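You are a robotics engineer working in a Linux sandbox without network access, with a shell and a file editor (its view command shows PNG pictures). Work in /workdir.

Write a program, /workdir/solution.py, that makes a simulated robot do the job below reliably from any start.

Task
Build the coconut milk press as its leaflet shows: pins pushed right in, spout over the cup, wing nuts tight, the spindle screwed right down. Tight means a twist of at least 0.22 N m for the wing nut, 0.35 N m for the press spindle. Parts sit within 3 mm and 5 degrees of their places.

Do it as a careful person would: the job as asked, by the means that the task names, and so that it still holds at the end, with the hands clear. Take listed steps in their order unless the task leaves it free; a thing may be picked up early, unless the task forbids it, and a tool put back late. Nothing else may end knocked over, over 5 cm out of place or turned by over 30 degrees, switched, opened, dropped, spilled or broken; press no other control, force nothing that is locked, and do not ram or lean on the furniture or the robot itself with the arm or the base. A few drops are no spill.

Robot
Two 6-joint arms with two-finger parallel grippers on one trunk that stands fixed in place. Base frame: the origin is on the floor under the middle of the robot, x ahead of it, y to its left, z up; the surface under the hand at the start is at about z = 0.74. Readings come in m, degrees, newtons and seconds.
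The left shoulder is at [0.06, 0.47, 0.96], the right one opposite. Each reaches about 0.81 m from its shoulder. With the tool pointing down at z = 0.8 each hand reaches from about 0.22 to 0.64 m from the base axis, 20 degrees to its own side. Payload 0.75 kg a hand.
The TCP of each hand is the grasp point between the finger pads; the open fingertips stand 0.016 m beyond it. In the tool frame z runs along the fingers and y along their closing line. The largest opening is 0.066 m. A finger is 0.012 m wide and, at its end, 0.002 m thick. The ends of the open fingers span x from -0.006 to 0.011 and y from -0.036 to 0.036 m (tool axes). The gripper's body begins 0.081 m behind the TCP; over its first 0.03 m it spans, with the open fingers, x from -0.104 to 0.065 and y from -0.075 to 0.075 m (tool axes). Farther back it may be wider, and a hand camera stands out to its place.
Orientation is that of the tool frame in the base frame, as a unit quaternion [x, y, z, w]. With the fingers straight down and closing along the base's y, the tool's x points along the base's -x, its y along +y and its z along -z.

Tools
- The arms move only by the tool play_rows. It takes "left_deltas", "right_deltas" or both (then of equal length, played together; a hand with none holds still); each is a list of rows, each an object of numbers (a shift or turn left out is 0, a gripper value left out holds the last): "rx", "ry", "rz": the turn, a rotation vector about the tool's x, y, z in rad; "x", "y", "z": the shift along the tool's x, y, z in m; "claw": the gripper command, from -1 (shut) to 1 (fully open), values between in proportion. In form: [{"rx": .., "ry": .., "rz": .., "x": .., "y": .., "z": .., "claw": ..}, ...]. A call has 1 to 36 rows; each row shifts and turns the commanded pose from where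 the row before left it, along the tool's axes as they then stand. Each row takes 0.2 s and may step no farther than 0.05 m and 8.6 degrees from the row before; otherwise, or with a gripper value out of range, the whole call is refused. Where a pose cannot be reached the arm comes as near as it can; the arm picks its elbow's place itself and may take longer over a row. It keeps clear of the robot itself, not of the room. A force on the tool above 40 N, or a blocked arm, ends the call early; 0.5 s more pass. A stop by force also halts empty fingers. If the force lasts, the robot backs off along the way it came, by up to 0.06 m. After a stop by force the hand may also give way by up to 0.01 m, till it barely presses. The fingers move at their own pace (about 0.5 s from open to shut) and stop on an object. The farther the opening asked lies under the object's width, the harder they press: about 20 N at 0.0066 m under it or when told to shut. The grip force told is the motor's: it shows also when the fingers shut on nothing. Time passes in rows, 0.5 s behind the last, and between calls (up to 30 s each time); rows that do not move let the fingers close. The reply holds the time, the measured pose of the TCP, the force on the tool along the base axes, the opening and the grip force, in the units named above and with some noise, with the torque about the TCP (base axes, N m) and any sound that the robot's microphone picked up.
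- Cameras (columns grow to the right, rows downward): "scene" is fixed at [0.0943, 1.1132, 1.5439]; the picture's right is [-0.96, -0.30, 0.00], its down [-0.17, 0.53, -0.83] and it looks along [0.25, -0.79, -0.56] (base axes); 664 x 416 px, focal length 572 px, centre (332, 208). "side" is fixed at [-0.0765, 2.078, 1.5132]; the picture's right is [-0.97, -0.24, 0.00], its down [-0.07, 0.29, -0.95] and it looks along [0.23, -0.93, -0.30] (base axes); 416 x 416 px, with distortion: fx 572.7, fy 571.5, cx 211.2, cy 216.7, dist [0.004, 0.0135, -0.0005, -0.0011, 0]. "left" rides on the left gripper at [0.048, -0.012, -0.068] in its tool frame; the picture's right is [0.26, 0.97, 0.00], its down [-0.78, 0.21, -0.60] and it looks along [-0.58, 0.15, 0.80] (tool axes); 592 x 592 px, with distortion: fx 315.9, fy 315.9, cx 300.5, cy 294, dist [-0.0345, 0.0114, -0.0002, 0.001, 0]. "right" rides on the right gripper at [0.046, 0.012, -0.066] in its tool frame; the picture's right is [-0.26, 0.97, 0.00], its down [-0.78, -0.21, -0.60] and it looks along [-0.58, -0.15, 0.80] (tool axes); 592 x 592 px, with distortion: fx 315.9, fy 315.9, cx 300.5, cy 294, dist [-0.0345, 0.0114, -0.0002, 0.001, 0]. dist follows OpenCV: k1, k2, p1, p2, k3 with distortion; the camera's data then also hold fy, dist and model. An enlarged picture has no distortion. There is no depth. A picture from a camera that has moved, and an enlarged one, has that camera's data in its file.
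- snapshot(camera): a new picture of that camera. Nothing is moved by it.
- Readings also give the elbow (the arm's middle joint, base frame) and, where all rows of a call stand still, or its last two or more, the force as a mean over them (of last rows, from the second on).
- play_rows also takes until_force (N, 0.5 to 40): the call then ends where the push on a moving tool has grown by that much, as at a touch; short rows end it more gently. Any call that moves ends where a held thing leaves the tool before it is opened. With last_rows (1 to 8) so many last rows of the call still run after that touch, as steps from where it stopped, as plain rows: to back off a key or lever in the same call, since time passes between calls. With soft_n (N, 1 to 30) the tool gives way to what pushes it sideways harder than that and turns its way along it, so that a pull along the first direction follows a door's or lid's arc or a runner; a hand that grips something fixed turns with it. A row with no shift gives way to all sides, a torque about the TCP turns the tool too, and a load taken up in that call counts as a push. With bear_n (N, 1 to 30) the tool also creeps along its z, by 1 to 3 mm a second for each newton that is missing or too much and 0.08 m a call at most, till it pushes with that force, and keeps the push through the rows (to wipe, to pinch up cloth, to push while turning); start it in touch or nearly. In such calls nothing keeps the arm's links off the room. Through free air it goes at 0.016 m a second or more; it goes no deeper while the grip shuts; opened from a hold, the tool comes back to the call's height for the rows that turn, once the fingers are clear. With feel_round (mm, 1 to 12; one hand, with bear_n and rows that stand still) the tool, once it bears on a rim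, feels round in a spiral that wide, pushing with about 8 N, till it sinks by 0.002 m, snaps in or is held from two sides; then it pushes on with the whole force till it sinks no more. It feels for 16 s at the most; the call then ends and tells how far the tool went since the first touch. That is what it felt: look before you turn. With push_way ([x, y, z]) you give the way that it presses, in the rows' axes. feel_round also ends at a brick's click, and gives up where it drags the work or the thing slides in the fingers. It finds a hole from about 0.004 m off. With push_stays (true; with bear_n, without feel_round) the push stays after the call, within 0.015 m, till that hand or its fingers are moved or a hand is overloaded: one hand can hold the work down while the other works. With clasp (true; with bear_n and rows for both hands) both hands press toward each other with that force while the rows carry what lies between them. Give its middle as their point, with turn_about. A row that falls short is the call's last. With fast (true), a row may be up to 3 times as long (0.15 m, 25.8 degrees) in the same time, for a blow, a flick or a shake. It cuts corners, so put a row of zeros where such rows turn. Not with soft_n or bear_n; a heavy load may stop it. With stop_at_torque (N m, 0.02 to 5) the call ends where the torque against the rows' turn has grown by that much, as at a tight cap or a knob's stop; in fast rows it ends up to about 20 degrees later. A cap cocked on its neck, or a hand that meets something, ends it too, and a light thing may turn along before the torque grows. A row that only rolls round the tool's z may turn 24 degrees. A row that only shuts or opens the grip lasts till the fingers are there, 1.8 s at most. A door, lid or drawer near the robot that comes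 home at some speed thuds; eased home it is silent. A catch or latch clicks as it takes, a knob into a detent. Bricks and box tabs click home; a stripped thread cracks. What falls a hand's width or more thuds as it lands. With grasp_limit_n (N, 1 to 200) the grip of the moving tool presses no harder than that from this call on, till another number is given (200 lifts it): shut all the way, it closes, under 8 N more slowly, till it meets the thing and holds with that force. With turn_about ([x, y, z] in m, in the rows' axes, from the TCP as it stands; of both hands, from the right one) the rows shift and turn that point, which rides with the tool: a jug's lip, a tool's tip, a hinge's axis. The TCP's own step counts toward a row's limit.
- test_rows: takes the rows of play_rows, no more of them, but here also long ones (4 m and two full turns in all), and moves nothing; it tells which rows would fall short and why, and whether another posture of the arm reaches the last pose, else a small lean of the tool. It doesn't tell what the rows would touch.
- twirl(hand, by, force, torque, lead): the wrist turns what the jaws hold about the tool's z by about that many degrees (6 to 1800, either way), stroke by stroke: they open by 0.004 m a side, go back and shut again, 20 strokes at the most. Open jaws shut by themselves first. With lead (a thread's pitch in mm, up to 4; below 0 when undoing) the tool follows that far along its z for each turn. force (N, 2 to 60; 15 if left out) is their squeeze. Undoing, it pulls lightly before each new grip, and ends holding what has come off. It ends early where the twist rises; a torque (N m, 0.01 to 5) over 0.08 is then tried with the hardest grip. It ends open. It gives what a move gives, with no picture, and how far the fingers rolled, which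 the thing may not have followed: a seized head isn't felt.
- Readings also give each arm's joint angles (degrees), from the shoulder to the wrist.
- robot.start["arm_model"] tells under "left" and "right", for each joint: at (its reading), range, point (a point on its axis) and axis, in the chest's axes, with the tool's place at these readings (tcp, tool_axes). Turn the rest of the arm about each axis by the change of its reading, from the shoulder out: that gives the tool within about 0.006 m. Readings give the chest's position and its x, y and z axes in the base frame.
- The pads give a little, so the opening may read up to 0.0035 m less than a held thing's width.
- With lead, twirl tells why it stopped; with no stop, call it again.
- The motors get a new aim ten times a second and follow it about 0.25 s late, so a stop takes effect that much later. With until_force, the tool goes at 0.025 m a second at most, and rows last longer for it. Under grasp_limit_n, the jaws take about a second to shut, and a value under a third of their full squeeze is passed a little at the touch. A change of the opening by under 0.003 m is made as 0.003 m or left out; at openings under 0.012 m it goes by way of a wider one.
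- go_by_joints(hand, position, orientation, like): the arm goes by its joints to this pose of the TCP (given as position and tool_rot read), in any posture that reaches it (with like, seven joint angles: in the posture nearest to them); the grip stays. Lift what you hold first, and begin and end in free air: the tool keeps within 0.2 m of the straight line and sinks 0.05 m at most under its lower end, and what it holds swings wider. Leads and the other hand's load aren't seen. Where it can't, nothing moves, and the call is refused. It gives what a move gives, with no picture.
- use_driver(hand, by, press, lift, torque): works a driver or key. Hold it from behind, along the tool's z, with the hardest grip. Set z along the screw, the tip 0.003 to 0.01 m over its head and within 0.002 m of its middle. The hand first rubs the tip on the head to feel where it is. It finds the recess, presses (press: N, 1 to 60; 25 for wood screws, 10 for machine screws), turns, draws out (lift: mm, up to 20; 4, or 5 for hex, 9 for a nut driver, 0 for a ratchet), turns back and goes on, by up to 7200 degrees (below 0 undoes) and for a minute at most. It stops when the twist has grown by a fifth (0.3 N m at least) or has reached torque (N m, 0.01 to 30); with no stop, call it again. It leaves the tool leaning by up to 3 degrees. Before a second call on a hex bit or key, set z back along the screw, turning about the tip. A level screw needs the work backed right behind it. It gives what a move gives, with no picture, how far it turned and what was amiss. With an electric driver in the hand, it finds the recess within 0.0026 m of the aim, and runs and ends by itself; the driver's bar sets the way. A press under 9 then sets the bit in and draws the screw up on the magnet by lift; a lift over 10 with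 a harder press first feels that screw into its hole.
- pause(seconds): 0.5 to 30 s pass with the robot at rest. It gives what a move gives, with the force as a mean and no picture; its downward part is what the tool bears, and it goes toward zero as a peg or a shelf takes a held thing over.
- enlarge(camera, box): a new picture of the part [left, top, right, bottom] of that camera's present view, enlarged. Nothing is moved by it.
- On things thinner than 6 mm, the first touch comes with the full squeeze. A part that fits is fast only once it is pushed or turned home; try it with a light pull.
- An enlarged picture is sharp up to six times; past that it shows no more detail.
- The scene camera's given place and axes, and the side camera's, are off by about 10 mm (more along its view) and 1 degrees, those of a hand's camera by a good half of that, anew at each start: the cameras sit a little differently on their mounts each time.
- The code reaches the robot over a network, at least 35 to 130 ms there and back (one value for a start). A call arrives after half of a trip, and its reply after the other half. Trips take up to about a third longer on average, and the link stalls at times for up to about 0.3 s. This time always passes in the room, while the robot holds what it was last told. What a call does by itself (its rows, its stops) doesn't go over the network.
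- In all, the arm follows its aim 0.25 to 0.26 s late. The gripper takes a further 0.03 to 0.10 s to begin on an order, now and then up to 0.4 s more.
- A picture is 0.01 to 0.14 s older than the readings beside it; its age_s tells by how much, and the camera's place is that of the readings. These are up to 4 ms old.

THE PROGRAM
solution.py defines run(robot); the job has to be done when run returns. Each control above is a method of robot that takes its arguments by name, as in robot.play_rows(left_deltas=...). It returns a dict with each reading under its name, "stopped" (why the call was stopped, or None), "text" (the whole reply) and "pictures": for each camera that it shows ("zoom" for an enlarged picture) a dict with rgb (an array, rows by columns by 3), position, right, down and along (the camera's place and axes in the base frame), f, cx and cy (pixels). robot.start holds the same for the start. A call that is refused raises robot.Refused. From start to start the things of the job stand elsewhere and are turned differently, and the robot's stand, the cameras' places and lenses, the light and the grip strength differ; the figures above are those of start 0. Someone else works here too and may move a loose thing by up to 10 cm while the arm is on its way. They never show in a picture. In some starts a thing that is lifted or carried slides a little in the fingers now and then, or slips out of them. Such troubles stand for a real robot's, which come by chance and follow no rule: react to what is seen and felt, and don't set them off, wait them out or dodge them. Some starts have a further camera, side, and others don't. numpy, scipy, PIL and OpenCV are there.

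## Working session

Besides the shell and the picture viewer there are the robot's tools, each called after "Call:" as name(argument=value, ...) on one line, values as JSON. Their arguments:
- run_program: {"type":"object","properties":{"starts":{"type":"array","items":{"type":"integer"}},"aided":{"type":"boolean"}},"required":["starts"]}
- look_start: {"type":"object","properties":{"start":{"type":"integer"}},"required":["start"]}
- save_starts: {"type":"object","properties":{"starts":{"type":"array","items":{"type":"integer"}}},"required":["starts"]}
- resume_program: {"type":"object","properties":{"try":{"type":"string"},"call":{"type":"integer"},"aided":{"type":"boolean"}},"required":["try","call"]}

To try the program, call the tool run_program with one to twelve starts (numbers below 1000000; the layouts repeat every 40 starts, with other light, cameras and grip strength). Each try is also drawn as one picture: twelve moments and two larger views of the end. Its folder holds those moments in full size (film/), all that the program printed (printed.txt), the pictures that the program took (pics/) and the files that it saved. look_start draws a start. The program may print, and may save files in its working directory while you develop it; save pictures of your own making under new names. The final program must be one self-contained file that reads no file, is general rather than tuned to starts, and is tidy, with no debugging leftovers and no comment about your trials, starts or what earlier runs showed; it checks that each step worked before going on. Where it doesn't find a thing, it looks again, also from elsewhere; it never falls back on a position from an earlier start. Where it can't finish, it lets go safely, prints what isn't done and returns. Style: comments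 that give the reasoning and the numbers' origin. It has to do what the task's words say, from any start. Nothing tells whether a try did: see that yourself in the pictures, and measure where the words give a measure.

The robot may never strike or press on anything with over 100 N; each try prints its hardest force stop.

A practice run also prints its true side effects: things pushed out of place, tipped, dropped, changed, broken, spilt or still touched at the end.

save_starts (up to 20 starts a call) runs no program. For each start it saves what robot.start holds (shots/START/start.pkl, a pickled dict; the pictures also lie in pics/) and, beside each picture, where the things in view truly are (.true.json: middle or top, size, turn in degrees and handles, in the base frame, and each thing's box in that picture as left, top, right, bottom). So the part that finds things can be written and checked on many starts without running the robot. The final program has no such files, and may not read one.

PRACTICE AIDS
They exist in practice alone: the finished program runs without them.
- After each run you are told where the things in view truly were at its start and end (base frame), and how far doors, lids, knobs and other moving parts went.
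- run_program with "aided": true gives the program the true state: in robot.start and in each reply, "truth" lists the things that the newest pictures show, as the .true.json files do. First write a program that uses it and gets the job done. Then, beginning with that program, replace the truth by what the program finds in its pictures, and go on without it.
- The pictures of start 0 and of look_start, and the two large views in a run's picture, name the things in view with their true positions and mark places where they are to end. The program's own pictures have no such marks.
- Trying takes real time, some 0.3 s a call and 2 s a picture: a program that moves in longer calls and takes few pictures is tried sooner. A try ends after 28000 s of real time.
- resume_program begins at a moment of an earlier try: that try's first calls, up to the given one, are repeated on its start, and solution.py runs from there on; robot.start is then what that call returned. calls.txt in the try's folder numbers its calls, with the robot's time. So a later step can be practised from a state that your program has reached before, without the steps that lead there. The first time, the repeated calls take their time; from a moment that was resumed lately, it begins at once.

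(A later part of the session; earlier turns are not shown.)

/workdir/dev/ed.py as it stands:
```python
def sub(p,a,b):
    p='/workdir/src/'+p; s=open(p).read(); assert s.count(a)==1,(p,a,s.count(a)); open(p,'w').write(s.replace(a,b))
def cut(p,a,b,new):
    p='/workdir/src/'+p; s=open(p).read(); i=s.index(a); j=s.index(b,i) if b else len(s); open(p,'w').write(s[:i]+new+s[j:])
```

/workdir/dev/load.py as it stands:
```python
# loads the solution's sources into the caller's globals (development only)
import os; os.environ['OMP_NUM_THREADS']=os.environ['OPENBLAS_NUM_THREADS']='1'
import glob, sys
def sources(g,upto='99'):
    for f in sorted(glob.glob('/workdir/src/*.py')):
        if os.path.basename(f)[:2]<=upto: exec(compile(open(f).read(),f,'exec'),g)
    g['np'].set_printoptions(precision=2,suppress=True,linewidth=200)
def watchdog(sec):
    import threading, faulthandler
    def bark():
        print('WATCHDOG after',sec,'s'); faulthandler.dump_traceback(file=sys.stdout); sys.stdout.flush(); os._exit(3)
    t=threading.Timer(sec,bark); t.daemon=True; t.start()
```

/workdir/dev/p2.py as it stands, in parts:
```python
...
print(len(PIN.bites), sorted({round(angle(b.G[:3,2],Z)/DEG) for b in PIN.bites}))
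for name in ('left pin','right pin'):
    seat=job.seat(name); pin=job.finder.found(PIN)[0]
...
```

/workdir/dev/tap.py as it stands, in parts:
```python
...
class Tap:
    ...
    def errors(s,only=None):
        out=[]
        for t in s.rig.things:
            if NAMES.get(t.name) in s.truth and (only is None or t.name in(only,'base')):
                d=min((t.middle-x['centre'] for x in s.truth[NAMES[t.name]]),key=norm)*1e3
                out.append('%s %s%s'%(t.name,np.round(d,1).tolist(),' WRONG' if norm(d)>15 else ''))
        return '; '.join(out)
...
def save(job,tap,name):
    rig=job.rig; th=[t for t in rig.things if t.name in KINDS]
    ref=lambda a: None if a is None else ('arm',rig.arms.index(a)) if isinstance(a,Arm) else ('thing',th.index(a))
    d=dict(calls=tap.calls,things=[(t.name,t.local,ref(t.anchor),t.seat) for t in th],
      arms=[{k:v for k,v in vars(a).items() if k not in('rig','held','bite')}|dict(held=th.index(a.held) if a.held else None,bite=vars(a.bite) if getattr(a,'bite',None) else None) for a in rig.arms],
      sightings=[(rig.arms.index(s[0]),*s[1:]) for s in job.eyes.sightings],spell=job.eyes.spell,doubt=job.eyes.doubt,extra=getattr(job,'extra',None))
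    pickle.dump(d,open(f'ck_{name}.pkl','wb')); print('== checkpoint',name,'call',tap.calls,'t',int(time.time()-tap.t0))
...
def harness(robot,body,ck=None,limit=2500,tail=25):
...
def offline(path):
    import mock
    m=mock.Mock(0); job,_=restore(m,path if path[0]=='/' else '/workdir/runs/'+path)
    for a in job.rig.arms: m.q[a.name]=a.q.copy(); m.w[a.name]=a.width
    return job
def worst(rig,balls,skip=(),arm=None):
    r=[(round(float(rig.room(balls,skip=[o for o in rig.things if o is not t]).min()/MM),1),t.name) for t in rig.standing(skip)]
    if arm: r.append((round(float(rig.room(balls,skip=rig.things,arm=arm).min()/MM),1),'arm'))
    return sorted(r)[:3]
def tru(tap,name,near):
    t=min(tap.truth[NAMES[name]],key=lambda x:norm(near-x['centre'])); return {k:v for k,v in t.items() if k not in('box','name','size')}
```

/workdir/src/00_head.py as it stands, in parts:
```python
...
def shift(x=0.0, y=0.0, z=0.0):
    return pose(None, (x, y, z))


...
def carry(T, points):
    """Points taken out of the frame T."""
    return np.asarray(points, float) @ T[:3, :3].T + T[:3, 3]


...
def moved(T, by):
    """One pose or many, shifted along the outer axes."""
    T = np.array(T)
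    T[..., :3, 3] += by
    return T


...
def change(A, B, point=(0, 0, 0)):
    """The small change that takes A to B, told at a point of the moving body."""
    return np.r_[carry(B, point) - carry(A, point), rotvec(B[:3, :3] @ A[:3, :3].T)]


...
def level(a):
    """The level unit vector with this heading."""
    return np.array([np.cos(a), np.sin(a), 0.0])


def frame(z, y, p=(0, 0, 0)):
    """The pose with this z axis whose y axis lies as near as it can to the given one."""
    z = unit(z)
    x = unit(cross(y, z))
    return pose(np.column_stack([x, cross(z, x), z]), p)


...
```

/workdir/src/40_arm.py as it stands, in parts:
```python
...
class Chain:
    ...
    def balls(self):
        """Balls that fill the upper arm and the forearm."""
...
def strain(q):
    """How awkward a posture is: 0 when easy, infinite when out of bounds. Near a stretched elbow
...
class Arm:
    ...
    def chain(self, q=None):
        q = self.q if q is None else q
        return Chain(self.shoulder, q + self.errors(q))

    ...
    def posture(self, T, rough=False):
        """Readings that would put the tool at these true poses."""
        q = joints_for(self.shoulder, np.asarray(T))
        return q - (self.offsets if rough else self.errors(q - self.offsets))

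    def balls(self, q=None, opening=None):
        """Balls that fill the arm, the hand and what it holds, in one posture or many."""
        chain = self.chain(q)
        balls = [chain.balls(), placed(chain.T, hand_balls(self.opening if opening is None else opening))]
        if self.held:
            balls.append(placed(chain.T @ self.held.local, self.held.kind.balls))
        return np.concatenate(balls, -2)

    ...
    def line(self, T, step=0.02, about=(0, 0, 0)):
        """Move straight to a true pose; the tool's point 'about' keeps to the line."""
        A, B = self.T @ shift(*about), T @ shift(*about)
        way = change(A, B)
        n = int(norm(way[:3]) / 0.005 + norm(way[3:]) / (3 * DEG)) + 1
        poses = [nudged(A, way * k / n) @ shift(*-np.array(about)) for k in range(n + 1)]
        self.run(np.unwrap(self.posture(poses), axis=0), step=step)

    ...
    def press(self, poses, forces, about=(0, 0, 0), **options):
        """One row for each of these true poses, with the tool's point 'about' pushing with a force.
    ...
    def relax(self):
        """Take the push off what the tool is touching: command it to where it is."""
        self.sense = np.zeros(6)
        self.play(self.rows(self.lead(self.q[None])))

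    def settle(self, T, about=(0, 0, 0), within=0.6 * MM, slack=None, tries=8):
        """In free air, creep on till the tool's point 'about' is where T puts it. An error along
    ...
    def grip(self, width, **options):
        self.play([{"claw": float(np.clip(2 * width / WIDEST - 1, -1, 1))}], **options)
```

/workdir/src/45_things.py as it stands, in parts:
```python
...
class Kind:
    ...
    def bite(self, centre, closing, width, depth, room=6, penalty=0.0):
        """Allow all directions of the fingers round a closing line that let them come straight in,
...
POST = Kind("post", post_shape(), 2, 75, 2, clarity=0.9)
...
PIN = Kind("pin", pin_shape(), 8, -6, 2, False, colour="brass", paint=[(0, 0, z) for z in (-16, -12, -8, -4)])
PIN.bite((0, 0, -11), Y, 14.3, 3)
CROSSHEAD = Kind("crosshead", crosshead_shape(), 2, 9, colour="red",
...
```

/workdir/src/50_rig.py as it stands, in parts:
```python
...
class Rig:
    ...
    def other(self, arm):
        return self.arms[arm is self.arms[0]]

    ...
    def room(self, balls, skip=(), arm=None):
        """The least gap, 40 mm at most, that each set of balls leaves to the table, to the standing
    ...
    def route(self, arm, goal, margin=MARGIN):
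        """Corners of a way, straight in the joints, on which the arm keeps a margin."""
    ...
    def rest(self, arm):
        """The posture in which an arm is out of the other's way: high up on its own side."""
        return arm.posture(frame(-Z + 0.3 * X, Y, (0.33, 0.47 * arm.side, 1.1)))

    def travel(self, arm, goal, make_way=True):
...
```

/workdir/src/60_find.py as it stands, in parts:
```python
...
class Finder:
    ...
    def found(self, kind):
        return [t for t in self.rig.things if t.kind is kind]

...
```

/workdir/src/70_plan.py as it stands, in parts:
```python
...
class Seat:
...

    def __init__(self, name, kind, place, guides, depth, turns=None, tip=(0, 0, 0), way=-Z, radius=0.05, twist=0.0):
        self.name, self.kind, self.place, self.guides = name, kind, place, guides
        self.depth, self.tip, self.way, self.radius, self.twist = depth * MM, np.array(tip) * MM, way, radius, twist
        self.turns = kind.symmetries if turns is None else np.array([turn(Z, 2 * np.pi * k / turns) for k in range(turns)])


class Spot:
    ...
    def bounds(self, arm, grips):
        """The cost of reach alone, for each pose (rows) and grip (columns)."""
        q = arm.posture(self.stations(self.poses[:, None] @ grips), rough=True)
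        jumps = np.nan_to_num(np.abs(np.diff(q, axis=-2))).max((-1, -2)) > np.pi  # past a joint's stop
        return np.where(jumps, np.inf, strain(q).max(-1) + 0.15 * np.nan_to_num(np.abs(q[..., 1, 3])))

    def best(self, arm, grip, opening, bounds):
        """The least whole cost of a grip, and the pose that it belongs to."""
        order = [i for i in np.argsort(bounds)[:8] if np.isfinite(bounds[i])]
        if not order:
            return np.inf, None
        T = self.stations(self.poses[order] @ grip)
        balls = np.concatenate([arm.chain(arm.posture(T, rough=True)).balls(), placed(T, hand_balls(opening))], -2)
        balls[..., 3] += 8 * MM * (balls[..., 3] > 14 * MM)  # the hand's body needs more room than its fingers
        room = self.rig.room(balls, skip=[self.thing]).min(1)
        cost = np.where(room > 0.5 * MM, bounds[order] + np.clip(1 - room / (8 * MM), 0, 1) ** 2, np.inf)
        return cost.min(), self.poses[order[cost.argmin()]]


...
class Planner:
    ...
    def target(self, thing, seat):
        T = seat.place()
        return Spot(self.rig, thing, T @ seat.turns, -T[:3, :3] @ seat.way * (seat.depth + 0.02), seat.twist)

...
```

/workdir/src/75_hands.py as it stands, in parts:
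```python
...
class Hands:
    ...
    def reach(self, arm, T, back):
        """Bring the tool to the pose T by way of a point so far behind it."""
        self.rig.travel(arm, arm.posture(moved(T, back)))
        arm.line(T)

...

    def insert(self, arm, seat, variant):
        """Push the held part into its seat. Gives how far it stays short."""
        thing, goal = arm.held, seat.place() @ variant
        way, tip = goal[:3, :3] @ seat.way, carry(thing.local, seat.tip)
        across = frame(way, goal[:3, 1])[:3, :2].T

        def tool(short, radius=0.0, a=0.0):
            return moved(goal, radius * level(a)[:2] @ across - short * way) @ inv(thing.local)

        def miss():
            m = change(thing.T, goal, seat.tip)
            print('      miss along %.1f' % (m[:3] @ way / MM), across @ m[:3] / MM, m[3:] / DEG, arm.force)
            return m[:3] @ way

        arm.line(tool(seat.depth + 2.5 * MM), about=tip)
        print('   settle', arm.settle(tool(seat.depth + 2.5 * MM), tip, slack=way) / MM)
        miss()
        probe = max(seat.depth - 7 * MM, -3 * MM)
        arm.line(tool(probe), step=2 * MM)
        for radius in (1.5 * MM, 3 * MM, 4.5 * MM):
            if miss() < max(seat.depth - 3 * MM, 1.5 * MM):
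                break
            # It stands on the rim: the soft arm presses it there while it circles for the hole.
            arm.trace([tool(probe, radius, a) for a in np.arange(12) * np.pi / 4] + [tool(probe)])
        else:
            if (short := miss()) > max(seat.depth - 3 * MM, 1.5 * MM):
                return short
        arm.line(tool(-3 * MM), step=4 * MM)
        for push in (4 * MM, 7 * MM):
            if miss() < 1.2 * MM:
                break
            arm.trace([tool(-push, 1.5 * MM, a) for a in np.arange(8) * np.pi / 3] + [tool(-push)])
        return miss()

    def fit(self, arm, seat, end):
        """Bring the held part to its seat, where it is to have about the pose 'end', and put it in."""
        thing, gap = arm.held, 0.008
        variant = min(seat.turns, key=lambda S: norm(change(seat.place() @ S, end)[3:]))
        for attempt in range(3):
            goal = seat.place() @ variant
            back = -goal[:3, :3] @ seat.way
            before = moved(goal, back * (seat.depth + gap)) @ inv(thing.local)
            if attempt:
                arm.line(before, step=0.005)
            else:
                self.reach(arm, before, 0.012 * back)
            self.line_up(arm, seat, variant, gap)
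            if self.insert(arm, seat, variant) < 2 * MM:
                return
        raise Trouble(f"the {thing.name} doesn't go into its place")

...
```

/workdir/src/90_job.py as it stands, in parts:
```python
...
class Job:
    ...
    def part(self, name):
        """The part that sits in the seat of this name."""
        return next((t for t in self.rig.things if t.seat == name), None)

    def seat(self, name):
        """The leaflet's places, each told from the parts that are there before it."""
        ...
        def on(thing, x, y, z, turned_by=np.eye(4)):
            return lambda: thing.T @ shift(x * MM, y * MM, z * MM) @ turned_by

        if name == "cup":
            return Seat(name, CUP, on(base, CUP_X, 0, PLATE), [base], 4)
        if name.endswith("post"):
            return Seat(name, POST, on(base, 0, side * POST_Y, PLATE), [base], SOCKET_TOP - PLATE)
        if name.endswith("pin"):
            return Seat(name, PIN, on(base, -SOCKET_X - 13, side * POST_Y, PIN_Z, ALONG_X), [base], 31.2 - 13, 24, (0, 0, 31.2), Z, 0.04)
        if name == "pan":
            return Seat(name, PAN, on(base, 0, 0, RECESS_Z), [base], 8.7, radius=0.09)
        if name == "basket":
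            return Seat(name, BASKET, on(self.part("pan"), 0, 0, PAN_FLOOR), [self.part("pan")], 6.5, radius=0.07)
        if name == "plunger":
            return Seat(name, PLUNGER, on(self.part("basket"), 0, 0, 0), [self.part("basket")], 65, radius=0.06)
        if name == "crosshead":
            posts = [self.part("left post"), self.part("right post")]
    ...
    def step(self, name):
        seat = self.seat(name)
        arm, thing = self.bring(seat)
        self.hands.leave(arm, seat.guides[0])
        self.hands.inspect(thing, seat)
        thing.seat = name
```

Call:
resume_program(try="021_start5", call=213, aided=true)

```text
start 5: the program ran to its end; ended at 380 s after 21 calls; force stops 0; side effects: none; picture: runs/022_start5/film.png
truly, at the start (base frame, m): press base middle [0.492, -0.052, 0.768], turned -96.0 degrees; white milk cup middle [0.542, 0.278, 0.767], turned -159.0 degrees; drip pan middle [0.404, 0.172, 0.763], turned -83.0 degrees; press basket middle [0.462, 0.386, 0.777], turned 94.0 degrees; press plunger middle [0.627, 0.154, 0.784], turned 14.0 degrees; press post middle [0.58, -0.283, 0.831], turned -105.0 degrees; locking pin middle [0.349, -0.2, 0.755], turned -22.0 degrees; press post middle [0.564, -0.341, 0.831], turned -105.0 degrees; locking pin middle [0.376, -0.291, 0.755], turned -105.0 degrees; press crosshead middle [0.471, -0.342, 0.761], turned -105.0 degrees; wing nut middle [0.316, -0.391, 0.756], turned 179.0 degrees; wing nut middle [0.389, -0.425, 0.756], turned -7.0 degrees; press spindle middle [0.599, -0.484, 0.754], turned -156.0 degrees; press frame board middle [0.461, -0.339, 0.765], turned -105.0 degrees; press basket board middle [0.456, 0.229, 0.744], turned -83.0 degrees
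truly, at the end (base frame, m): press base middle [0.355, -0.03, 0.768], turned -97.0 degrees; white milk cup middle [0.294, -0.023, 0.771], turned 177.0 degrees; drip pan middle [0.404, 0.172, 0.763], turned -83.0 degrees; press basket middle [0.462, 0.386, 0.777], turned 94.0 degrees; press plunger middle [0.627, 0.154, 0.784], turned 14.0 degrees; press post middle [0.375, -0.113, 0.835], turned -98.0 degrees; locking pin middle [0.349, -0.2, 0.755], turned -22.0 degrees; press post middle [0.396, 0.045, 0.835], turned -97.0 degrees; locking pin middle [0.365, -0.112, 0.768], turned -100.0 degrees; press crosshead middle [0.471, -0.342, 0.761], turned -105.0 degrees; wing nut middle [0.316, -0.391, 0.756], turned 179.0 degrees; wing nut middle [0.389, -0.425, 0.756], turned -7.0 degrees; press spindle middle [0.599, -0.484, 0.754], turned -156.0 degrees; press frame board middle [0.461, -0.339, 0.765], turned -105.0 degrees; press basket board middle [0.456, 0.229, 0.744], turned -83.0 degrees
 miss along 31.7 [0.37 1.6 ] [ 0.16 -0.03 -0.43] [-4.9 -2.3  2. ] [] [0.326, -0.105, 0.765]
F 3 miss along 31.7 [0.6  2.24] [ 0.3  -0.48 -0.04] [-4.1  1.1 -4.6] [] [0.326, -0.105, 0.765]
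F 6 miss along 31.5 [0.36 1.97] [ 0.23 -0.55 -0.06] [-7.4  1.1 -2.1] [] [0.326, -0.105, 0.765]
F 8 miss along 31.3 [0.41 1.71] [ 0.17 -0.58  0.11] [-9.8  2.3 -4.3] [] [0.327, -0.105, 0.765]
F 9 miss along 30.6 [0.43 1.63] [ 0.03 -0.66  0.33] [-11.3   1.6  -4.4] [] [0.327, -0.105, 0.766]
F 9 miss along 30.5 [0.42 1.53] [ 0.01 -0.65  0.34] [-11.37   2.31  -3.63] [] [0.327, -0.105, 0.766]
F 9 miss along 30.5 [0.41 1.43] [ 0.01 -0.64  0.34] [-11.7    1.95  -3.63] [] [0.327, -0.105, 0.766]
F 9 miss along 30.4 [0.4  1.43] [ 0.   -0.64  0.35] [-11.77   1.81  -3.39] [] [0.327, -0.105, 0.766]
F 9 miss along 30.5 [0.27 1.26] [ 0.02 -0.6   0.27] [-11.33   2.24  -3.15] [] [0.327, -0.105, 0.766]
F 10 miss along 30.2 [0.43 0.93] [-0.04 -0.65  0.29] [-13.6  -0.8  -2.1] [] [0.328, -0.105, 0.766]
F 11 miss along 20.9 [ 1.08 -1.77] [-0.52 -0.38  1.82] [-7.3  3.  -1.3] [] [0.337, -0.106, 0.769]
F 12 miss along 11.4 [ 1.18 -1.8 ] [-0.49 -0.39  1.63] [-10.8   3.5   0.1] [] [0.346, -0.108, 0.769]
F 13 miss along 2.9 [ 1.4  -1.85] [-0.44 -0.32  1.85] [-10.7   4.   -0.1] [] [0.354, -0.11, 0.769]
F 14 miss along -2.2 [ 1.23 -1.59] [-0.35 -0.31  1.15] [-16.1  -0.3   6.2] [] [0.359, -0.111, 0.768]
F 15 miss along -8.3 [ 1.54 -1.79] [-0.4  -0.22  1.51] [-14.5   1.1   2.6] [] [0.365, -0.112, 0.768]
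['chest axes', 'chest position', 'left_contact_force', 'left_elbow', 'left_grasp_force', 'left_grip_width', 'left_joint angles', 'left_moment', 'left_position', 'left_tool_rot', 'pictures', "right joints allow a turn about the tool's z of", 'right_contact_force', 'right_elbow', 'right_grasp_force', 'right_grip_width', 'right_joint angles', 'right_moment', 'right_position', 'right_tool_rot', 'stopped', 'text', 'time_s', 'truth']
 miss along -8.1 [ 1.3  -1.49] [-0.3  -0.35  1.52] [-2.  -1.5  0. ] [] [0.365, -0.112, 0.768]
{'centre': [0.365, -0.112, 0.768], 'yaw': -100.0, 'tilt': 46, 'foot_top_z': [0.757, 0.779]} {'centre': [0.375, -0.113, 0.835], 'yaw': -98.0, 'tilt': 1, 'foot_top_z': [0.752, 0.918]} {'centre': [0.355, -0.03, 0.768], 'yaw': -97.0, 'tilt': 0, 'foot_top_z': [0.74, 0.796]}
== checkpoint end call 234 t 52
```

```bash
cd /workdir/dev; python3 - <<'E'
from ed import *
cut('75_hands.py',"    def insert(self","    def fit(self",'''    def insert(self, arm, seat, variant):
        """Push the held part into its seat. Gives how far it stays short."""
        thing, goal = arm.held, seat.place() @ variant
        way, tip = goal[:3, :3] @ seat.way, carry(thing.local, seat.tip)
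        across = frame(way, goal[:3, 1])[:3, :2].T

        def tool(short, aside=np.zeros(2)):
            return moved(goal, aside @ across - short * way) @ inv(thing.local)

        def miss():
            m = change(thing.T, goal, seat.tip)
            print('      F %.0f miss along %.1f' % (force, m[:3] @ way / MM), across @ m[:3] / MM, m[3:] / DEG, arm.force)
            return m[:3] @ way, across @ m[:3]

        force, aside, stalls = 0.0, np.zeros(2), 0
        arm.line(tool(seat.depth + 2.5 * MM), about=tip)
        arm.settle(tool(seat.depth + 2.5 * MM), tip, slack=way)
        short = miss()[0]
        arm.line(tool(max(seat.depth - 7 * MM, -2 * MM)), step=2.5 * MM)
        for _ in range(30):
            before, (short, off) = short, miss()
            inside, moving = short < max(seat.depth - 4.5 * MM, 1.5 * MM), before - short > 0.8 * MM
            if short < seat.home or stalls == 2:
                break
            if inside and moving and not force and short > 2 * MM:
                arm.line(tool(-2 * MM), step=4 * MM)
                continue
            if not moving or not force:
                stalls += force == seat.force
                force = min(force + 1 + seat.force / 10, seat.force)
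            # On the rim it is steered back to the middle; a wriggle helps it over chamfers and friction.
            aside = aside * 0.5 if inside else np.clip(aside + 0.6 * off, -2.5 * MM, 2.5 * MM)
            circle = [] if moving else [(1 + stalls) * MM * level(a)[:2] for a in np.arange(6) * np.pi / 3]
            poses = [tool(short - 2 * MM, aside + step) for step in (*circle, 0, 0)]
            arm.press(poses, [force * way] * len(poses), tip)
        return short

''')
sub('75_hands.py',"self.reach(arm, before, 0.012 * back)","self.reach(arm, before, 0.006 * back)")
sub('70_plan.py',"(seat.depth + 0.02)","(seat.depth + 0.014)")
sub('70_plan.py',"radius=0.05, twist=0.0):","radius=0.05, twist=0.0,\n                 force=6.0, home=0.5):")
sub('70_plan.py',"        self.turns = kind.sym","        self.force, self.home = force, home * MM\n        self.turns = kind.sym")
cut('70_plan.py',"        balls[..., 3] += 8 * MM","        return cost.min()",'''        stout = balls[0, 0, :, 3] > 14 * MM  # the hand's body needs more room than its fingers
        fingers, body = (self.rig.room(balls[:, :, part], skip=[self.thing]).min(1) for part in (~stout, stout))
        tight = np.clip(1 - fingers / (8 * MM), 0, 1) ** 2 + 2 * np.clip(1 - body / (18 * MM), 0, 1) ** 2
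        cost = np.where((fingers > 0.5 * MM) & (body > 2 * MM), bounds[order] + tight, np.inf)
''')
sub('90_job.py',"on(base, -SOCKET_X - 13, side * POST_Y, PIN_Z, ALONG_X), [base], 31.2 - 13, 24, (0, 0, 31.2), Z, 0.04)","on(base, -SOCKET_X, side * POST_Y, PIN_Z, ALONG_X), [base], 31.2, 24, (0, 0, 31.2), Z, 0.04,\n                        force=15, home=-1)")
sub('45_things.py',"PIN.bite((0, 0, -11), Y, 14.3, 3)","PIN.bite((0, 0, -13), Y, 14.3, 3)")
E
cd ..; cat > solution.py <<'E'
import sys; sys.path.append('/workdir/dev')
from tap import *
def body(job,tap):
    for p in job.finder.found(POST): p.T=job.seat(p.seat).place()
    for n in ('left pin','right pin','pan','basket','plunger','crosshead'):
        job.step(n); t=job.part(n); print(tap.errors(only=t.name),tru(tap,t.name,t.middle)); save(job,tap,n.replace(' ',''))
def run(robot): harness(robot,body,'/workdir/runs/020_start5/ck_rightpost.pkl',tail=3)
E
```

```text
(no output)
```

Call:
resume_program(try="020_start5", call=195, aided=true)

```text
start 5: the program ran to its end; ended at 422 s after 63 calls; force stops 0; side effects: press pin0 is still touched; picture: runs/023_start5/film.png
truly, at the start (base frame, m): press base middle [0.492, -0.052, 0.768], turned -96.0 degrees; white milk cup middle [0.542, 0.278, 0.767], turned -159.0 degrees; drip pan middle [0.404, 0.172, 0.763], turned -83.0 degrees; press basket middle [0.462, 0.386, 0.777], turned 94.0 degrees; press plunger middle [0.627, 0.154, 0.784], turned 14.0 degrees; press post middle [0.58, -0.283, 0.831], turned -105.0 degrees; locking pin middle [0.349, -0.2, 0.755], turned -22.0 degrees; press post middle [0.564, -0.341, 0.831], turned -105.0 degrees; locking pin middle [0.376, -0.291, 0.755], turned -105.0 degrees; press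 crosshead middle [0.471, -0.342, 0.761], turned -105.0 degrees; wing nut middle [0.316, -0.391, 0.756], turned 179.0 degrees; wing nut middle [0.389, -0.425, 0.756], turned -7.0 degrees; press spindle middle [0.599, -0.484, 0.754], turned -156.0 degrees; press frame board middle [0.461, -0.339, 0.765], turned -105.0 degrees; press basket board middle [0.456, 0.229, 0.744], turned -83.0 degrees
truly, at the end (base frame, m): press base middle [0.365, -0.036, 0.768], turned -106.0 degrees; white milk cup middle [0.306, -0.02, 0.771], turned 169.0 degrees; drip pan middle [0.404, 0.172, 0.763], turned -83.0 degrees; press basket middle [0.462, 0.386, 0.777], turned 94.0 degrees; press plunger middle [0.627, 0.154, 0.784], turned 14.0 degrees; press post middle [0.373, -0.122, 0.835], turned -105.0 degrees; locking pin middle [0.314, -0.102, 0.767], turned -99.0 degrees; press post middle [0.418, 0.032, 0.835], turned -105.0 degrees; locking pin middle [0.407, 0.035, 0.768], turned -104.0 degrees; press crosshead middle [0.471, -0.342, 0.761], turned -105.0 degrees; wing nut middle [0.316, -0.391, 0.756], turned 179.0 degrees; wing nut middle [0.389, -0.425, 0.756], turned -7.0 degrees; press spindle middle [0.599, -0.484, 0.754], turned -156.0 degrees; press basket board middle [0.456, 0.229, 0.744], turned -83.0 degrees; press frame board middle [0.461, -0.339, 0.765], turned -105.0 degrees
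    raise Trouble(f"the {thing.name} and its place don't show together")
tap.Trouble: the pin and its place don't show together
== checkpoint end call 258 t 120
```

```bash
cd /workdir; grep -v 'settle\|^     doubt\|^      v' runs/023_start5/log.txt | cut -c1-170
```

```text
left pin plan 1.31 ('right', array([  0.,   0., -13.]), 40, 40) 0.5s
   v0 hover 0.79 [-1.97  1.38 -1.49  0.23  0.14 -0.33]
   width 13.3 of 14.3 [ 0.65 -1.32  0.57 -0.1  -0.28 -0.17]
   lined up, doubt 0.31 [-1.48  1.    2.13 -0.43 -0.25 -0.08]
      F 0 miss along 33.2 [-0.29  0.79] [ 0.2   0.01 -0.03] [ 0.  -0.6  0.7]
      F 0 miss along 28.6 [ 0.2  -0.89] [-0.2   0.17  0.23] [-3.6 -7.7  1.1]
      F 2 miss along 28.7 [-0.06  0.16] [-0.03  0.18 -0.14] [ 0.1 11.8 -4.7]
      F 5 miss along 26.9 [0.28 0.48] [ 0.04  0.54 -0.05] [-7.  -2.5  0.2]
      F 5 miss along 26.8 [0.42 0.64] [ 0.07  0.56 -0.01] [-7.1 -6.9  0.7]
      F 8 miss along 22.9 [0.85 0.74] [ 0.15  0.89 -0.02] [-9.  -6.8  0.1]
      F 8 miss along 21.4 [0.94 0.48] [0.23 0.85 0.08] [-10.4  -8.2   0. ]
      F 8 miss along 18.1 [0.87 0.31] [0.18 0.83 0.03] [-5.  11.2 -2.6]
      F 8 miss along 16.5 [1.47 0.42] [0.23 0.58 0.05] [-9.4 -3.8 -5.6]
      F 8 miss along 12.7 [1.2  0.24] [-0.11  0.55  0.18] [-5.5  8.4 -3.2]
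      F 8 miss along 12.3 [1.12 0.34] [0.05 0.64 0.14] [-10.   -7.6   1. ]
      F 10 miss along 3.3 [2.05 0.83] [0.44 1.22 0.29] [-11.3  -6.9   0.3]
      F 10 miss along -0.4 [2.48 0.69] [0.35 1.06 0.25] [-11.5  -3.8  -4.6]
      F 10 miss along -1.0 [2.63 0.49] [0.24 0.96 0.25] [-10.2   4.7  -2.1]
      F 12 miss along -25.7 [3.25 8.94] [0.23 1.7  1.75] [-11.9  -5.4  -1.5]
   inspect pin score 0.00 doubt 1.50 [ 23.76 -12.24   2.38  -0.36  -2.05  -2.05]
base [-18.9, 8.7, 0.8] WRONG; pin [-1.3, -0.2, 2.4]; pin [-2.2, 0.6, 3.1] {'centre': [0.407, 0.035, 0.768], 'yaw': -104.0, 'tilt': 2, 'foot_top_z': [0.76, 0.776]}
== checkpoint leftpin call 239 t 88
right pin plan 1.49 ('right', array([  0.,   0., -13.]), 10, 46) 0.3s
   v7 hover 0.77 [-1.3  -0.3  -2.37  0.37  0.02 -0.21]
   width 13.3 of 14.3 [ 0.57 -0.48  0.91  0.15 -0.11 -0.23]
   lined up, doubt 2.63 [ 3.56 -1.96  2.06 -0.15 -0.99 -1.2 ]
Traceback (most recent call last):
  File "/workdir/src/90_job.py", line 100, in step
    arm, thing = self.bring(seat)
                 ~~~~~~~~~~^^^^^^
  File "/workdir/src/90_job.py", line 94, in bring
    self.hands.fit(plan.arm, seat, plan.end)
    ~~~~~~~~~~~~~~^^^^^^^^^^^^^^^^^^^^^^^^^^
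  File "/workdir/src/75_hands.py", line 163, in fit
    self.line_up(arm, seat, variant, gap)
    ~~~~~~~~~~~~^^^^^^^^^^^^^^^^^^^^^^^^^
  File "/workdir/src/75_hands.py", line 112, in line_up
    raise Trouble(f"the {thing.name} and its place don't show together")
tap.Trouble: the pin and its place don't show together
== checkpoint end call 258 t 120
```

```bash
cd /workdir/dev; python3 - <<'E'
from ed import *
sub('75_hands.py',"    def insert(self",'''    @contextlib.contextmanager
    def base_held_down(self, worker, end):
        """A pin takes about as much force as slides the base. So while one arm works its way to the
        pose 'end', the other presses on the plate with 20 N, which about doubles its friction."""
        rig, base, arm = self.rig, self.finder.base, self.rig.other(worker)
        spots = carry(base.T, np.array([(x, y, PLATE) for x, y in itertools.product((50, -110), (-85, -55, 55, 85))]) * MM)
        leans = [-Z] + [level(a) * np.sin(lean) - Z * np.cos(lean) for lean in (20 * DEG, 35 * DEG) for a in np.arange(12) * np.pi / 6]
        T = np.array([frame(z, level(a), p) for p in spots for z in leans for a in np.arange(8) * np.pi / 4]) @ shift(-PAD_X * MM, 0, -TIP * MM)
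        q = arm.posture(moved(T, 0.02 * Z))
        cost = strain(q) + 0.1 * np.nan_to_num(np.abs(q - arm.q)).sum(1) + T[:, 2, 2]
        busy = worker.balls(np.array([worker.q, worker.posture(end)])).reshape(-1, 4)
        busy = busy[busy[:, 3] > 5 * MM]
        for i in np.argsort(cost)[:np.isfinite(cost).sum()]:
            balls = arm.balls(q[i], 0)
            if ((cdist(balls[:, :3], busy[:, :3]) - busy[:, 3]).min(1) - balls[:, 3]).min() > 0.035 and rig.room(balls) > 0.012 and rig.room(
                    arm.balls(arm.posture(moved(T[i], 0.008 * Z)), 0)) > 0.004 and rig.route(arm, q[i]) is not None:
                break
        else:
            print('   no brace')
            yield
            return
        print('   brace', carry(inv(base.T), T[i, :3, 3]) / MM, T[i, :3, 2])
        tip = np.array([PAD_X, 0, TIP]) * MM
        arm.grip(0, grasp_limit_n=200)
        rig.travel(arm, q[i], make_way=False)
        try:
            arm.line(moved(T[i], -2 * MM * Z), step=4 * MM)
            arm.press([arm.T] * 5, [-Z * force for force in (4, 8, 12, 16, 20)], tip)
            print('   braced', change(T[i], arm.T, tip) / np.repeat([MM, DEG], 3), arm.force)
            yield
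        finally:
            worker.relax()
            arm.relax()
            arm.line(moved(arm.T, 0.025 * Z))

    def insert(self''')
cut('75_hands.py',"            if short < seat.home or stalls == 2:","            # On the rim",'''            if stalls == 2 or short < 1.2 * MM and (force >= firm or not firm):
                break
            if inside and moving and not force and short > 2 * MM:
                arm.line(tool(-2 * MM), step=4 * MM)
                continue
            if short > 2.5 * MM and seat.kind is PIN:  # at the end it gets a little more than it slid with
                firm = min(force + 2.5, seat.force)
            if not moving or not force or short < 1.2 * MM:
                stalls += force == seat.force
                force = min(force + 1 + seat.force / 12, seat.force)
''')
sub('75_hands.py',"force, aside, stalls = 0.0, np.zeros(2), 0","force, firm, aside, stalls = 0.0, 0.0, np.zeros(2), 0")
sub('75_hands.py',"circle = [] if moving else","circle = [] if moving or short < 1.2 * MM else")
sub('75_hands.py',"for _ in range(30):\n            before","for _ in range(40):\n            before")
sub('75_hands.py','''            if self.insert(arm, seat, variant) < 2 * MM:
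                return
''','''            with self.base_held_down(arm, goal @ inv(thing.local)) if seat.kind is PIN else contextlib.nullcontext():
                if self.insert(arm, seat, variant) < 2 * MM:
                    return
''')
sub('70_plan.py',"twist=0.0,\n                 force=6.0, home=0.5):","twist=0.0, force=6.0):")
sub('70_plan.py',"        self.force, self.home = force, home * MM\n","        self.force = force\n")
sub('90_job.py',"0.04,\n                        force=15, home=-1)","0.04, force=18)")
E
cd ..; cat > solution.py <<'E'
import sys; sys.path.append('/workdir/dev')
from tap import *
def body(job,tap):
    for p in job.finder.found(POST): p.T=job.seat(p.seat).place()
    for n in ('left pin','right pin','pan','basket','plunger','crosshead'):
        job.step(n); t=job.part(n); print(tap.errors(only=t.name),tru(tap,t.name,t.middle)); save(job,tap,n.replace(' ',''))
def run(robot): harness(robot,body,'/workdir/runs/020_start5/ck_rightpost.pkl',tail=3)
E
```

```text
(no output)
```

Call:
resume_program(try="020_start5", call=195, aided=true)

```text
start 5: the program ran to its end; ended at 482 s after 109 calls; force stops 0; side effects: press pan is still touched; picture: runs/024_start5/film.png
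truly, at the start (base frame, m): press base middle [0.492, -0.052, 0.768], turned -96.0 degrees; white milk cup middle [0.542, 0.278, 0.767], turned -159.0 degrees; drip pan middle [0.404, 0.172, 0.763], turned -83.0 degrees; press basket middle [0.462, 0.386, 0.777], turned 94.0 degrees; press plunger middle [0.627, 0.154, 0.784], turned 14.0 degrees; press post middle [0.58, -0.283, 0.831], turned -105.0 degrees; locking pin middle [0.349, -0.2, 0.755], turned -22.0 degrees; press post middle [0.564, -0.341, 0.831], turned -105.0 degrees; locking pin middle [0.376, -0.291, 0.755], turned -105.0 degrees; press crosshead middle [0.471, -0.342, 0.761], turned -105.0 degrees; wing nut middle [0.316, -0.391, 0.756], turned 179.0 degrees; wing nut middle [0.389, -0.425, 0.756], turned -7.0 degrees; press spindle middle [0.599, -0.484, 0.754], turned -156.0 degrees; press frame board middle [0.461, -0.339, 0.765], turned -105.0 degrees; press basket board middle [0.456, 0.229, 0.744], turned -83.0 degrees
truly, at the end (base frame, m): press base middle [0.35, -0.027, 0.768], turned -100.0 degrees; white milk cup middle [0.29, -0.018, 0.771], turned 175.0 degrees; drip pan middle [0.404, 0.173, 0.787], turned -83.0 degrees; press basket middle [0.462, 0.386, 0.777], turned 94.0 degrees; press plunger middle [0.627, 0.154, 0.784], turned 14.0 degrees; press post middle [0.368, -0.111, 0.835], turned -100.0 degrees; locking pin middle [0.357, -0.109, 0.768], turned -100.0 degrees; press post middle [0.393, 0.046, 0.835], turned -100.0 degrees; locking pin middle [0.383, 0.048, 0.768], turned -100.0 degrees; press crosshead middle [0.471, -0.342, 0.761], turned -105.0 degrees; wing nut middle [0.316, -0.391, 0.756], turned 179.0 degrees; wing nut middle [0.389, -0.425, 0.756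], turned -7.0 degrees; press spindle middle [0.599, -0.484, 0.754], turned -156.0 degrees; press basket board middle [0.456, 0.229, 0.744], turned -83.0 degrees; press frame board middle [0.461, -0.339, 0.765], turned -105.0 degrees; blue syrup pan middle [0.69, 0.53, 0.777], turned 0.0 degrees
    raise Trouble(f"the {arm.name} arm has no free way")
tap.Trouble: the left arm has no free way
== checkpoint end call 304 t 219
```

```bash
cd /workdir; grep -v 'settle\|^     doubt\|^      v' runs/024_start5/log.txt | cut -c1-170
```

```text
left pin plan 1.31 ('right', array([  0.,   0., -13.]), 40, 40) 0.5s
   v0 hover 0.78 [-1.77  1.11 -1.56  0.11  0.15 -0.41]
   width 13.3 of 14.3 [-0.56  0.72  0.46 -0.21 -0.15  0.43]
   lined up, doubt 0.32 [-1.13  2.28  1.08 -1.05  0.02  0.74]
   brace [56.69 94.23 23.85] [-0.29 -0.5  -0.82]
   braced [ 0.26 -1.69  0.92  0.31 -1.34 -1.32] [-2.3  0.8 25.4]
      F 0 miss along 33.4 [0.44 0.23] [ 0.14 -0.04 -0.13] [-2.  -5.7  1.5]
      F 0 miss along 28.7 [ 1.11 -0.91] [-0.41  0.01  0.09] [-3.2 -9.8  1.9]
      F 2 miss along 27.9 [ 0.5  -0.37] [-0.05  0.15  0.03] [-5.  -7.7  2.2]
      F 2 miss along 27.6 [ 0.21 -0.5 ] [ 0.02  0.27 -0.18] [-0.5  7.  -3.8]
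      F 5 miss along 26.4 [ 0.33 -0.15] [-0.15  0.54 -0.3 ] [-8.4 -7.9  1.3]
      F 5 miss along 26.3 [ 0.32 -0.18] [-0.14  0.55 -0.27] [-8.5 -8.6  2.5]
      F 8 miss along 24.5 [ 0.46 -0.06] [0.34 0.7  0.02] [-9.9 -6.1 -0.1]
      F 8 miss along 23.6 [ 0.76 -0.37] [ 0.36  0.62 -0.29] [-4.9 13.1 -4.9]
      F 8 miss along 22.8 [ 0.66 -0.19] [ 0.33  0.6  -0.26] [-7.9  4.6 -5. ]
      F 10 miss along 15.7 [1.74 0.36] [ 0.36  1.11 -0.13] [-10.4  -7.   -2. ]
      F 10 miss along 8.2 [1.68 0.23] [ 0.15  1.19 -0.03] [-9.4  1.4 -1.2]
      F 10 miss along 2.9 [1.85 0.33] [-0.01  1.21 -0.05] [-9.4  2.1 -1.6]
      F 10 miss along -0.2 [1.82 0.18] [ 0.02  1.18 -0.15] [-12.1  -6.1   0.9]
      F 12 miss along -0.4 [ 1.73 -0.02] [ 0.72  1.05 -0.37] [-19.9  -9.8   2.2]
   inspect pin score 0.85 doubt 0.25 [-0.85 -0.02 -0.41 -0.2  -1.14 -0.06]
base [-4.5, 0.1, 0.6]; pin [-1.3, -0.2, 2.4]; pin [-3.5, 0.3, -0.0] {'centre': [0.383, 0.048, 0.768], 'yaw': -100.0, 'tilt': 2, 'foot_top_z': [0.76, 0.776]}
== checkpoint leftpin call 245 t 97
right pin plan 1.47 ('right', array([  0.,   0., -13.]), 10, 46) 0.3s
   v6 hover 0.76 [-1.6  -0.06 -2.73  0.41 -0.09 -0.23]
   width 13.3 of 14.3 [ 0.05 -0.89  0.97  0.15  0.02 -0.5 ]
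   lined up, doubt 0.25 [ 4.3  -0.71  0.99  0.13 -1.24 -1.41]
   brace [-106.86   52.88   28.  ] [ 0.  0. -1.]
   braced [-0.53  0.7  -0.28 -0.21 -0.21 -0.75] [ 0.5 -0.7 25.5]
      F 0 miss along 32.5 [ 0.19 -0.35] [-0.05 -0.06  0.52] [ 1.7  0.7 -4.3]
      F 0 miss along 29.3 [0.34 1.15] [-0.18 -0.02 -0.43] [-5.4 -2.8  5.1]
      F 2 miss along 29.0 [0.36 0.95] [-0.23 -0.11 -0.17] [-5.4 -0.1  2.2]
      F 5 miss along 27.5 [-0.13  0.91] [-0.36 -0.11  0.01] [-6.6  1.   2.1]
      F 5 miss along 27.1 [-0.05  0.97] [-0.41  0.01  0.14] [-7.7  1.4  3.9]
      F 8 miss along 26.6 [0.29 0.62] [-0.55 -0.12  0.18] [-9.2  4.1  1. ]
      F 10 miss along 24.0 [-0.2   0.38] [-0.56 -0.03  0.72] [-9.7  2.5  1.2]
      F 10 miss along 22.8 [0.15 0.48] [-0.39  0.02  0.67] [-13.5   1.1   2.9]
      F 10 miss along 22.6 [0.09 0.56] [-0.39  0.02  0.54] [-12.8  -0.2   2. ]
      F 12 miss along 17.2 [-0.92  0.61] [-0.59 -0.26  1.44] [-9.9  3.   2.1]
      F 12 miss along 12.1 [-0.69  0.45] [-0.43 -0.23  1.4 ] [-15.    0.8   1.4]
      F 12 miss along 7.7 [-0.6   0.38] [-0.33 -0.3   1.2 ] [-14.2   2.3   1.7]
      F 12 miss along 3.4 [-0.63  0.56] [-0.42 -0.34  1.29] [-14.4   0.6   1.2]
      F 12 miss along 0.2 [-0.52  0.63] [-0.31 -0.34  1.02] [-16.7   0.1   3.1]
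      F 15 miss along 0.1 [-0.42  0.69] [-0.34 -0.28  0.89] [-21.3  -1.9   4. ]
   inspect pin score 0.77 doubt 0.24 [-0.56  0.64 -0.06 -0.05 -0.25 -0.58]
base [-3.0, -0.3, -0.1]; pin [-3.0, -0.2, -0.5]; pin [-2.0, -0.2, -0.4] {'centre': [0.357, -0.109, 0.768], 'yaw': -100.0, 'tilt': 45, 'foot_top_z': [0.758, 0.778]}
== checkpoint rightpin call 293 t 202
pan plan 0.13 ('left', array([-29.25,  50.66,  24.  ]), 20, 20) 0.0s
   v12 hover 0.79 [ 0.3  -0.34 -0.76  0.05 -0.3  -0.01]
   width 3.2 of 3.0 [-0.59  0.88 -0.76  0.34  0.38  0.26]
Traceback (most recent call last):
  File "/workdir/src/90_job.py", line 93, in bring
    self.hands.fit(plan.arm, seat, plan.end)
    ~~~~~~~~~~~~~~^^^^^^^^^^^^^^^^^^^^^^^^^^
  File "/workdir/src/75_hands.py", line 199, in fit
    self.reach(arm, before, 0.006 * back)
    ~~~~~~~~~~^^^^^^^^^^^^^^^^^^^^^^^^^^^
  File "/workdir/src/75_hands.py", line 11, in reach
    self.rig.travel(arm, arm.posture(moved(T, back)))
    ~~~~~~~~~~~~~~~^^^^^^^^^^^^^^^^^^^^^^^^^^^^^^^^^^
  File "/workdir/src/50_rig.py", line 116, in travel
    raise Trouble(f"the {arm.name} arm has no free way")
tap.Trouble: the left arm has no free way
== checkpoint end call 304 t 219
```

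```bash
cd /workdir/dev; grep -A8 'v12 hover' ../runs/024_start5/log.txt | cut -c1-150; cat > q3.py <<'E'
from tap import *
job=offline('024_start5/ck_end.pkl'); rig=job.rig; planner=job.planner; seat=job.seat('pan'); arm=rig.arms[0]; thing=arm.held
print(thing.T[:3,2], change(inv(arm.bite.G),thing.local,arm.bite.centre)/np.repeat([MM,DEG],3))
q=arm.posture(moved(seat.place(),Z*(seat.depth+.014))@inv(thing.local))
print(q/DEG,arm.q/DEG,arm.width,worst(rig,arm.balls(q),arm=rig.other(arm)),worst(rig,arm.balls(),arm=rig.other(arm)))
for up in (.04,.09,.15,.24):
    q2=arm.posture(moved(arm.chain(q).T,up*Z)); print(up,strain(q2),worst(rig,arm.balls(q2)),worst(rig,arm.balls(np.linspace(q,q2,20))))
print(rig.other(arm).q/DEG,rig.rest(rig.other(arm))/DEG)
E
python3 q3.py
```

```text
   v12 hover 0.79 [ 0.3  -0.34 -0.76  0.05 -0.3  -0.01]
   settle 0.9876992761327534
   settle 0.9188886187008227 [ 0.38  0.53 -0.64  0.21  0.12  0.26]
   width 3.2 of 3.0 [-0.59  0.88 -0.76  0.34  0.38  0.26]
      v13 left pan 0.66 share 0.16 [-0.37  0.39  0.03  0.9   0.08 -0.44]
Traceback (most recent call last):
  File "/workdir/src/90_job.py", line 93, in bring
    self.hands.fit(plan.arm, seat, plan.end)
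    ~~~~~~~~~~~~~~^^^^^^^^^^^^^^^^^^^^^^^^^^
[ 0.   -0.02  1.  ] [-0.28  0.24  0.09 -1.11 -0.37  0.6 ]
[-62.35  41.64  70.12  18.58  65.57 -93.77] [ -46.62   24.43  110.99   25.88   44.87 -106.5 ] 0.0032 [(-29.6, 'base'), (6.3, 'cup'), (11.9, 'post')] [(-26.2, 'basket board'), (-18.2, 'arm'), (-18.2, 'base')]
0.04 0.0 [(4.5, 'base'), (10.7, 'cup'), (11.8, 'post')] [(-29.6, 'base'), (6.3, 'cup'), (11.8, 'post')]
0.09 0.0 [(11.7, 'post'), (12.3, 'post'), (40.0, 'base')] [(-29.9, 'base'), (6.3, 'cup'), (10.7, 'post')]
0.15 0.13377248239955125 [(15.6, 'post'), (16.6, 'post'), (40.0, 'base')] [(-29.6, 'base'), (6.3, 'cup'), (7.6, 'post')]
0.24 inf [(nan, "robot's platform"), (nan, 'base'), (nan, 'leaflet')] [(nan, "robot's platform"), (nan, 'base'), (nan, 'leaflet')]
[ -0.82 -26.62 109.32   2.49  80.43  -5.2 ] [ -0.55 -27.31 110.01   1.22  80.15  -4.19]
```

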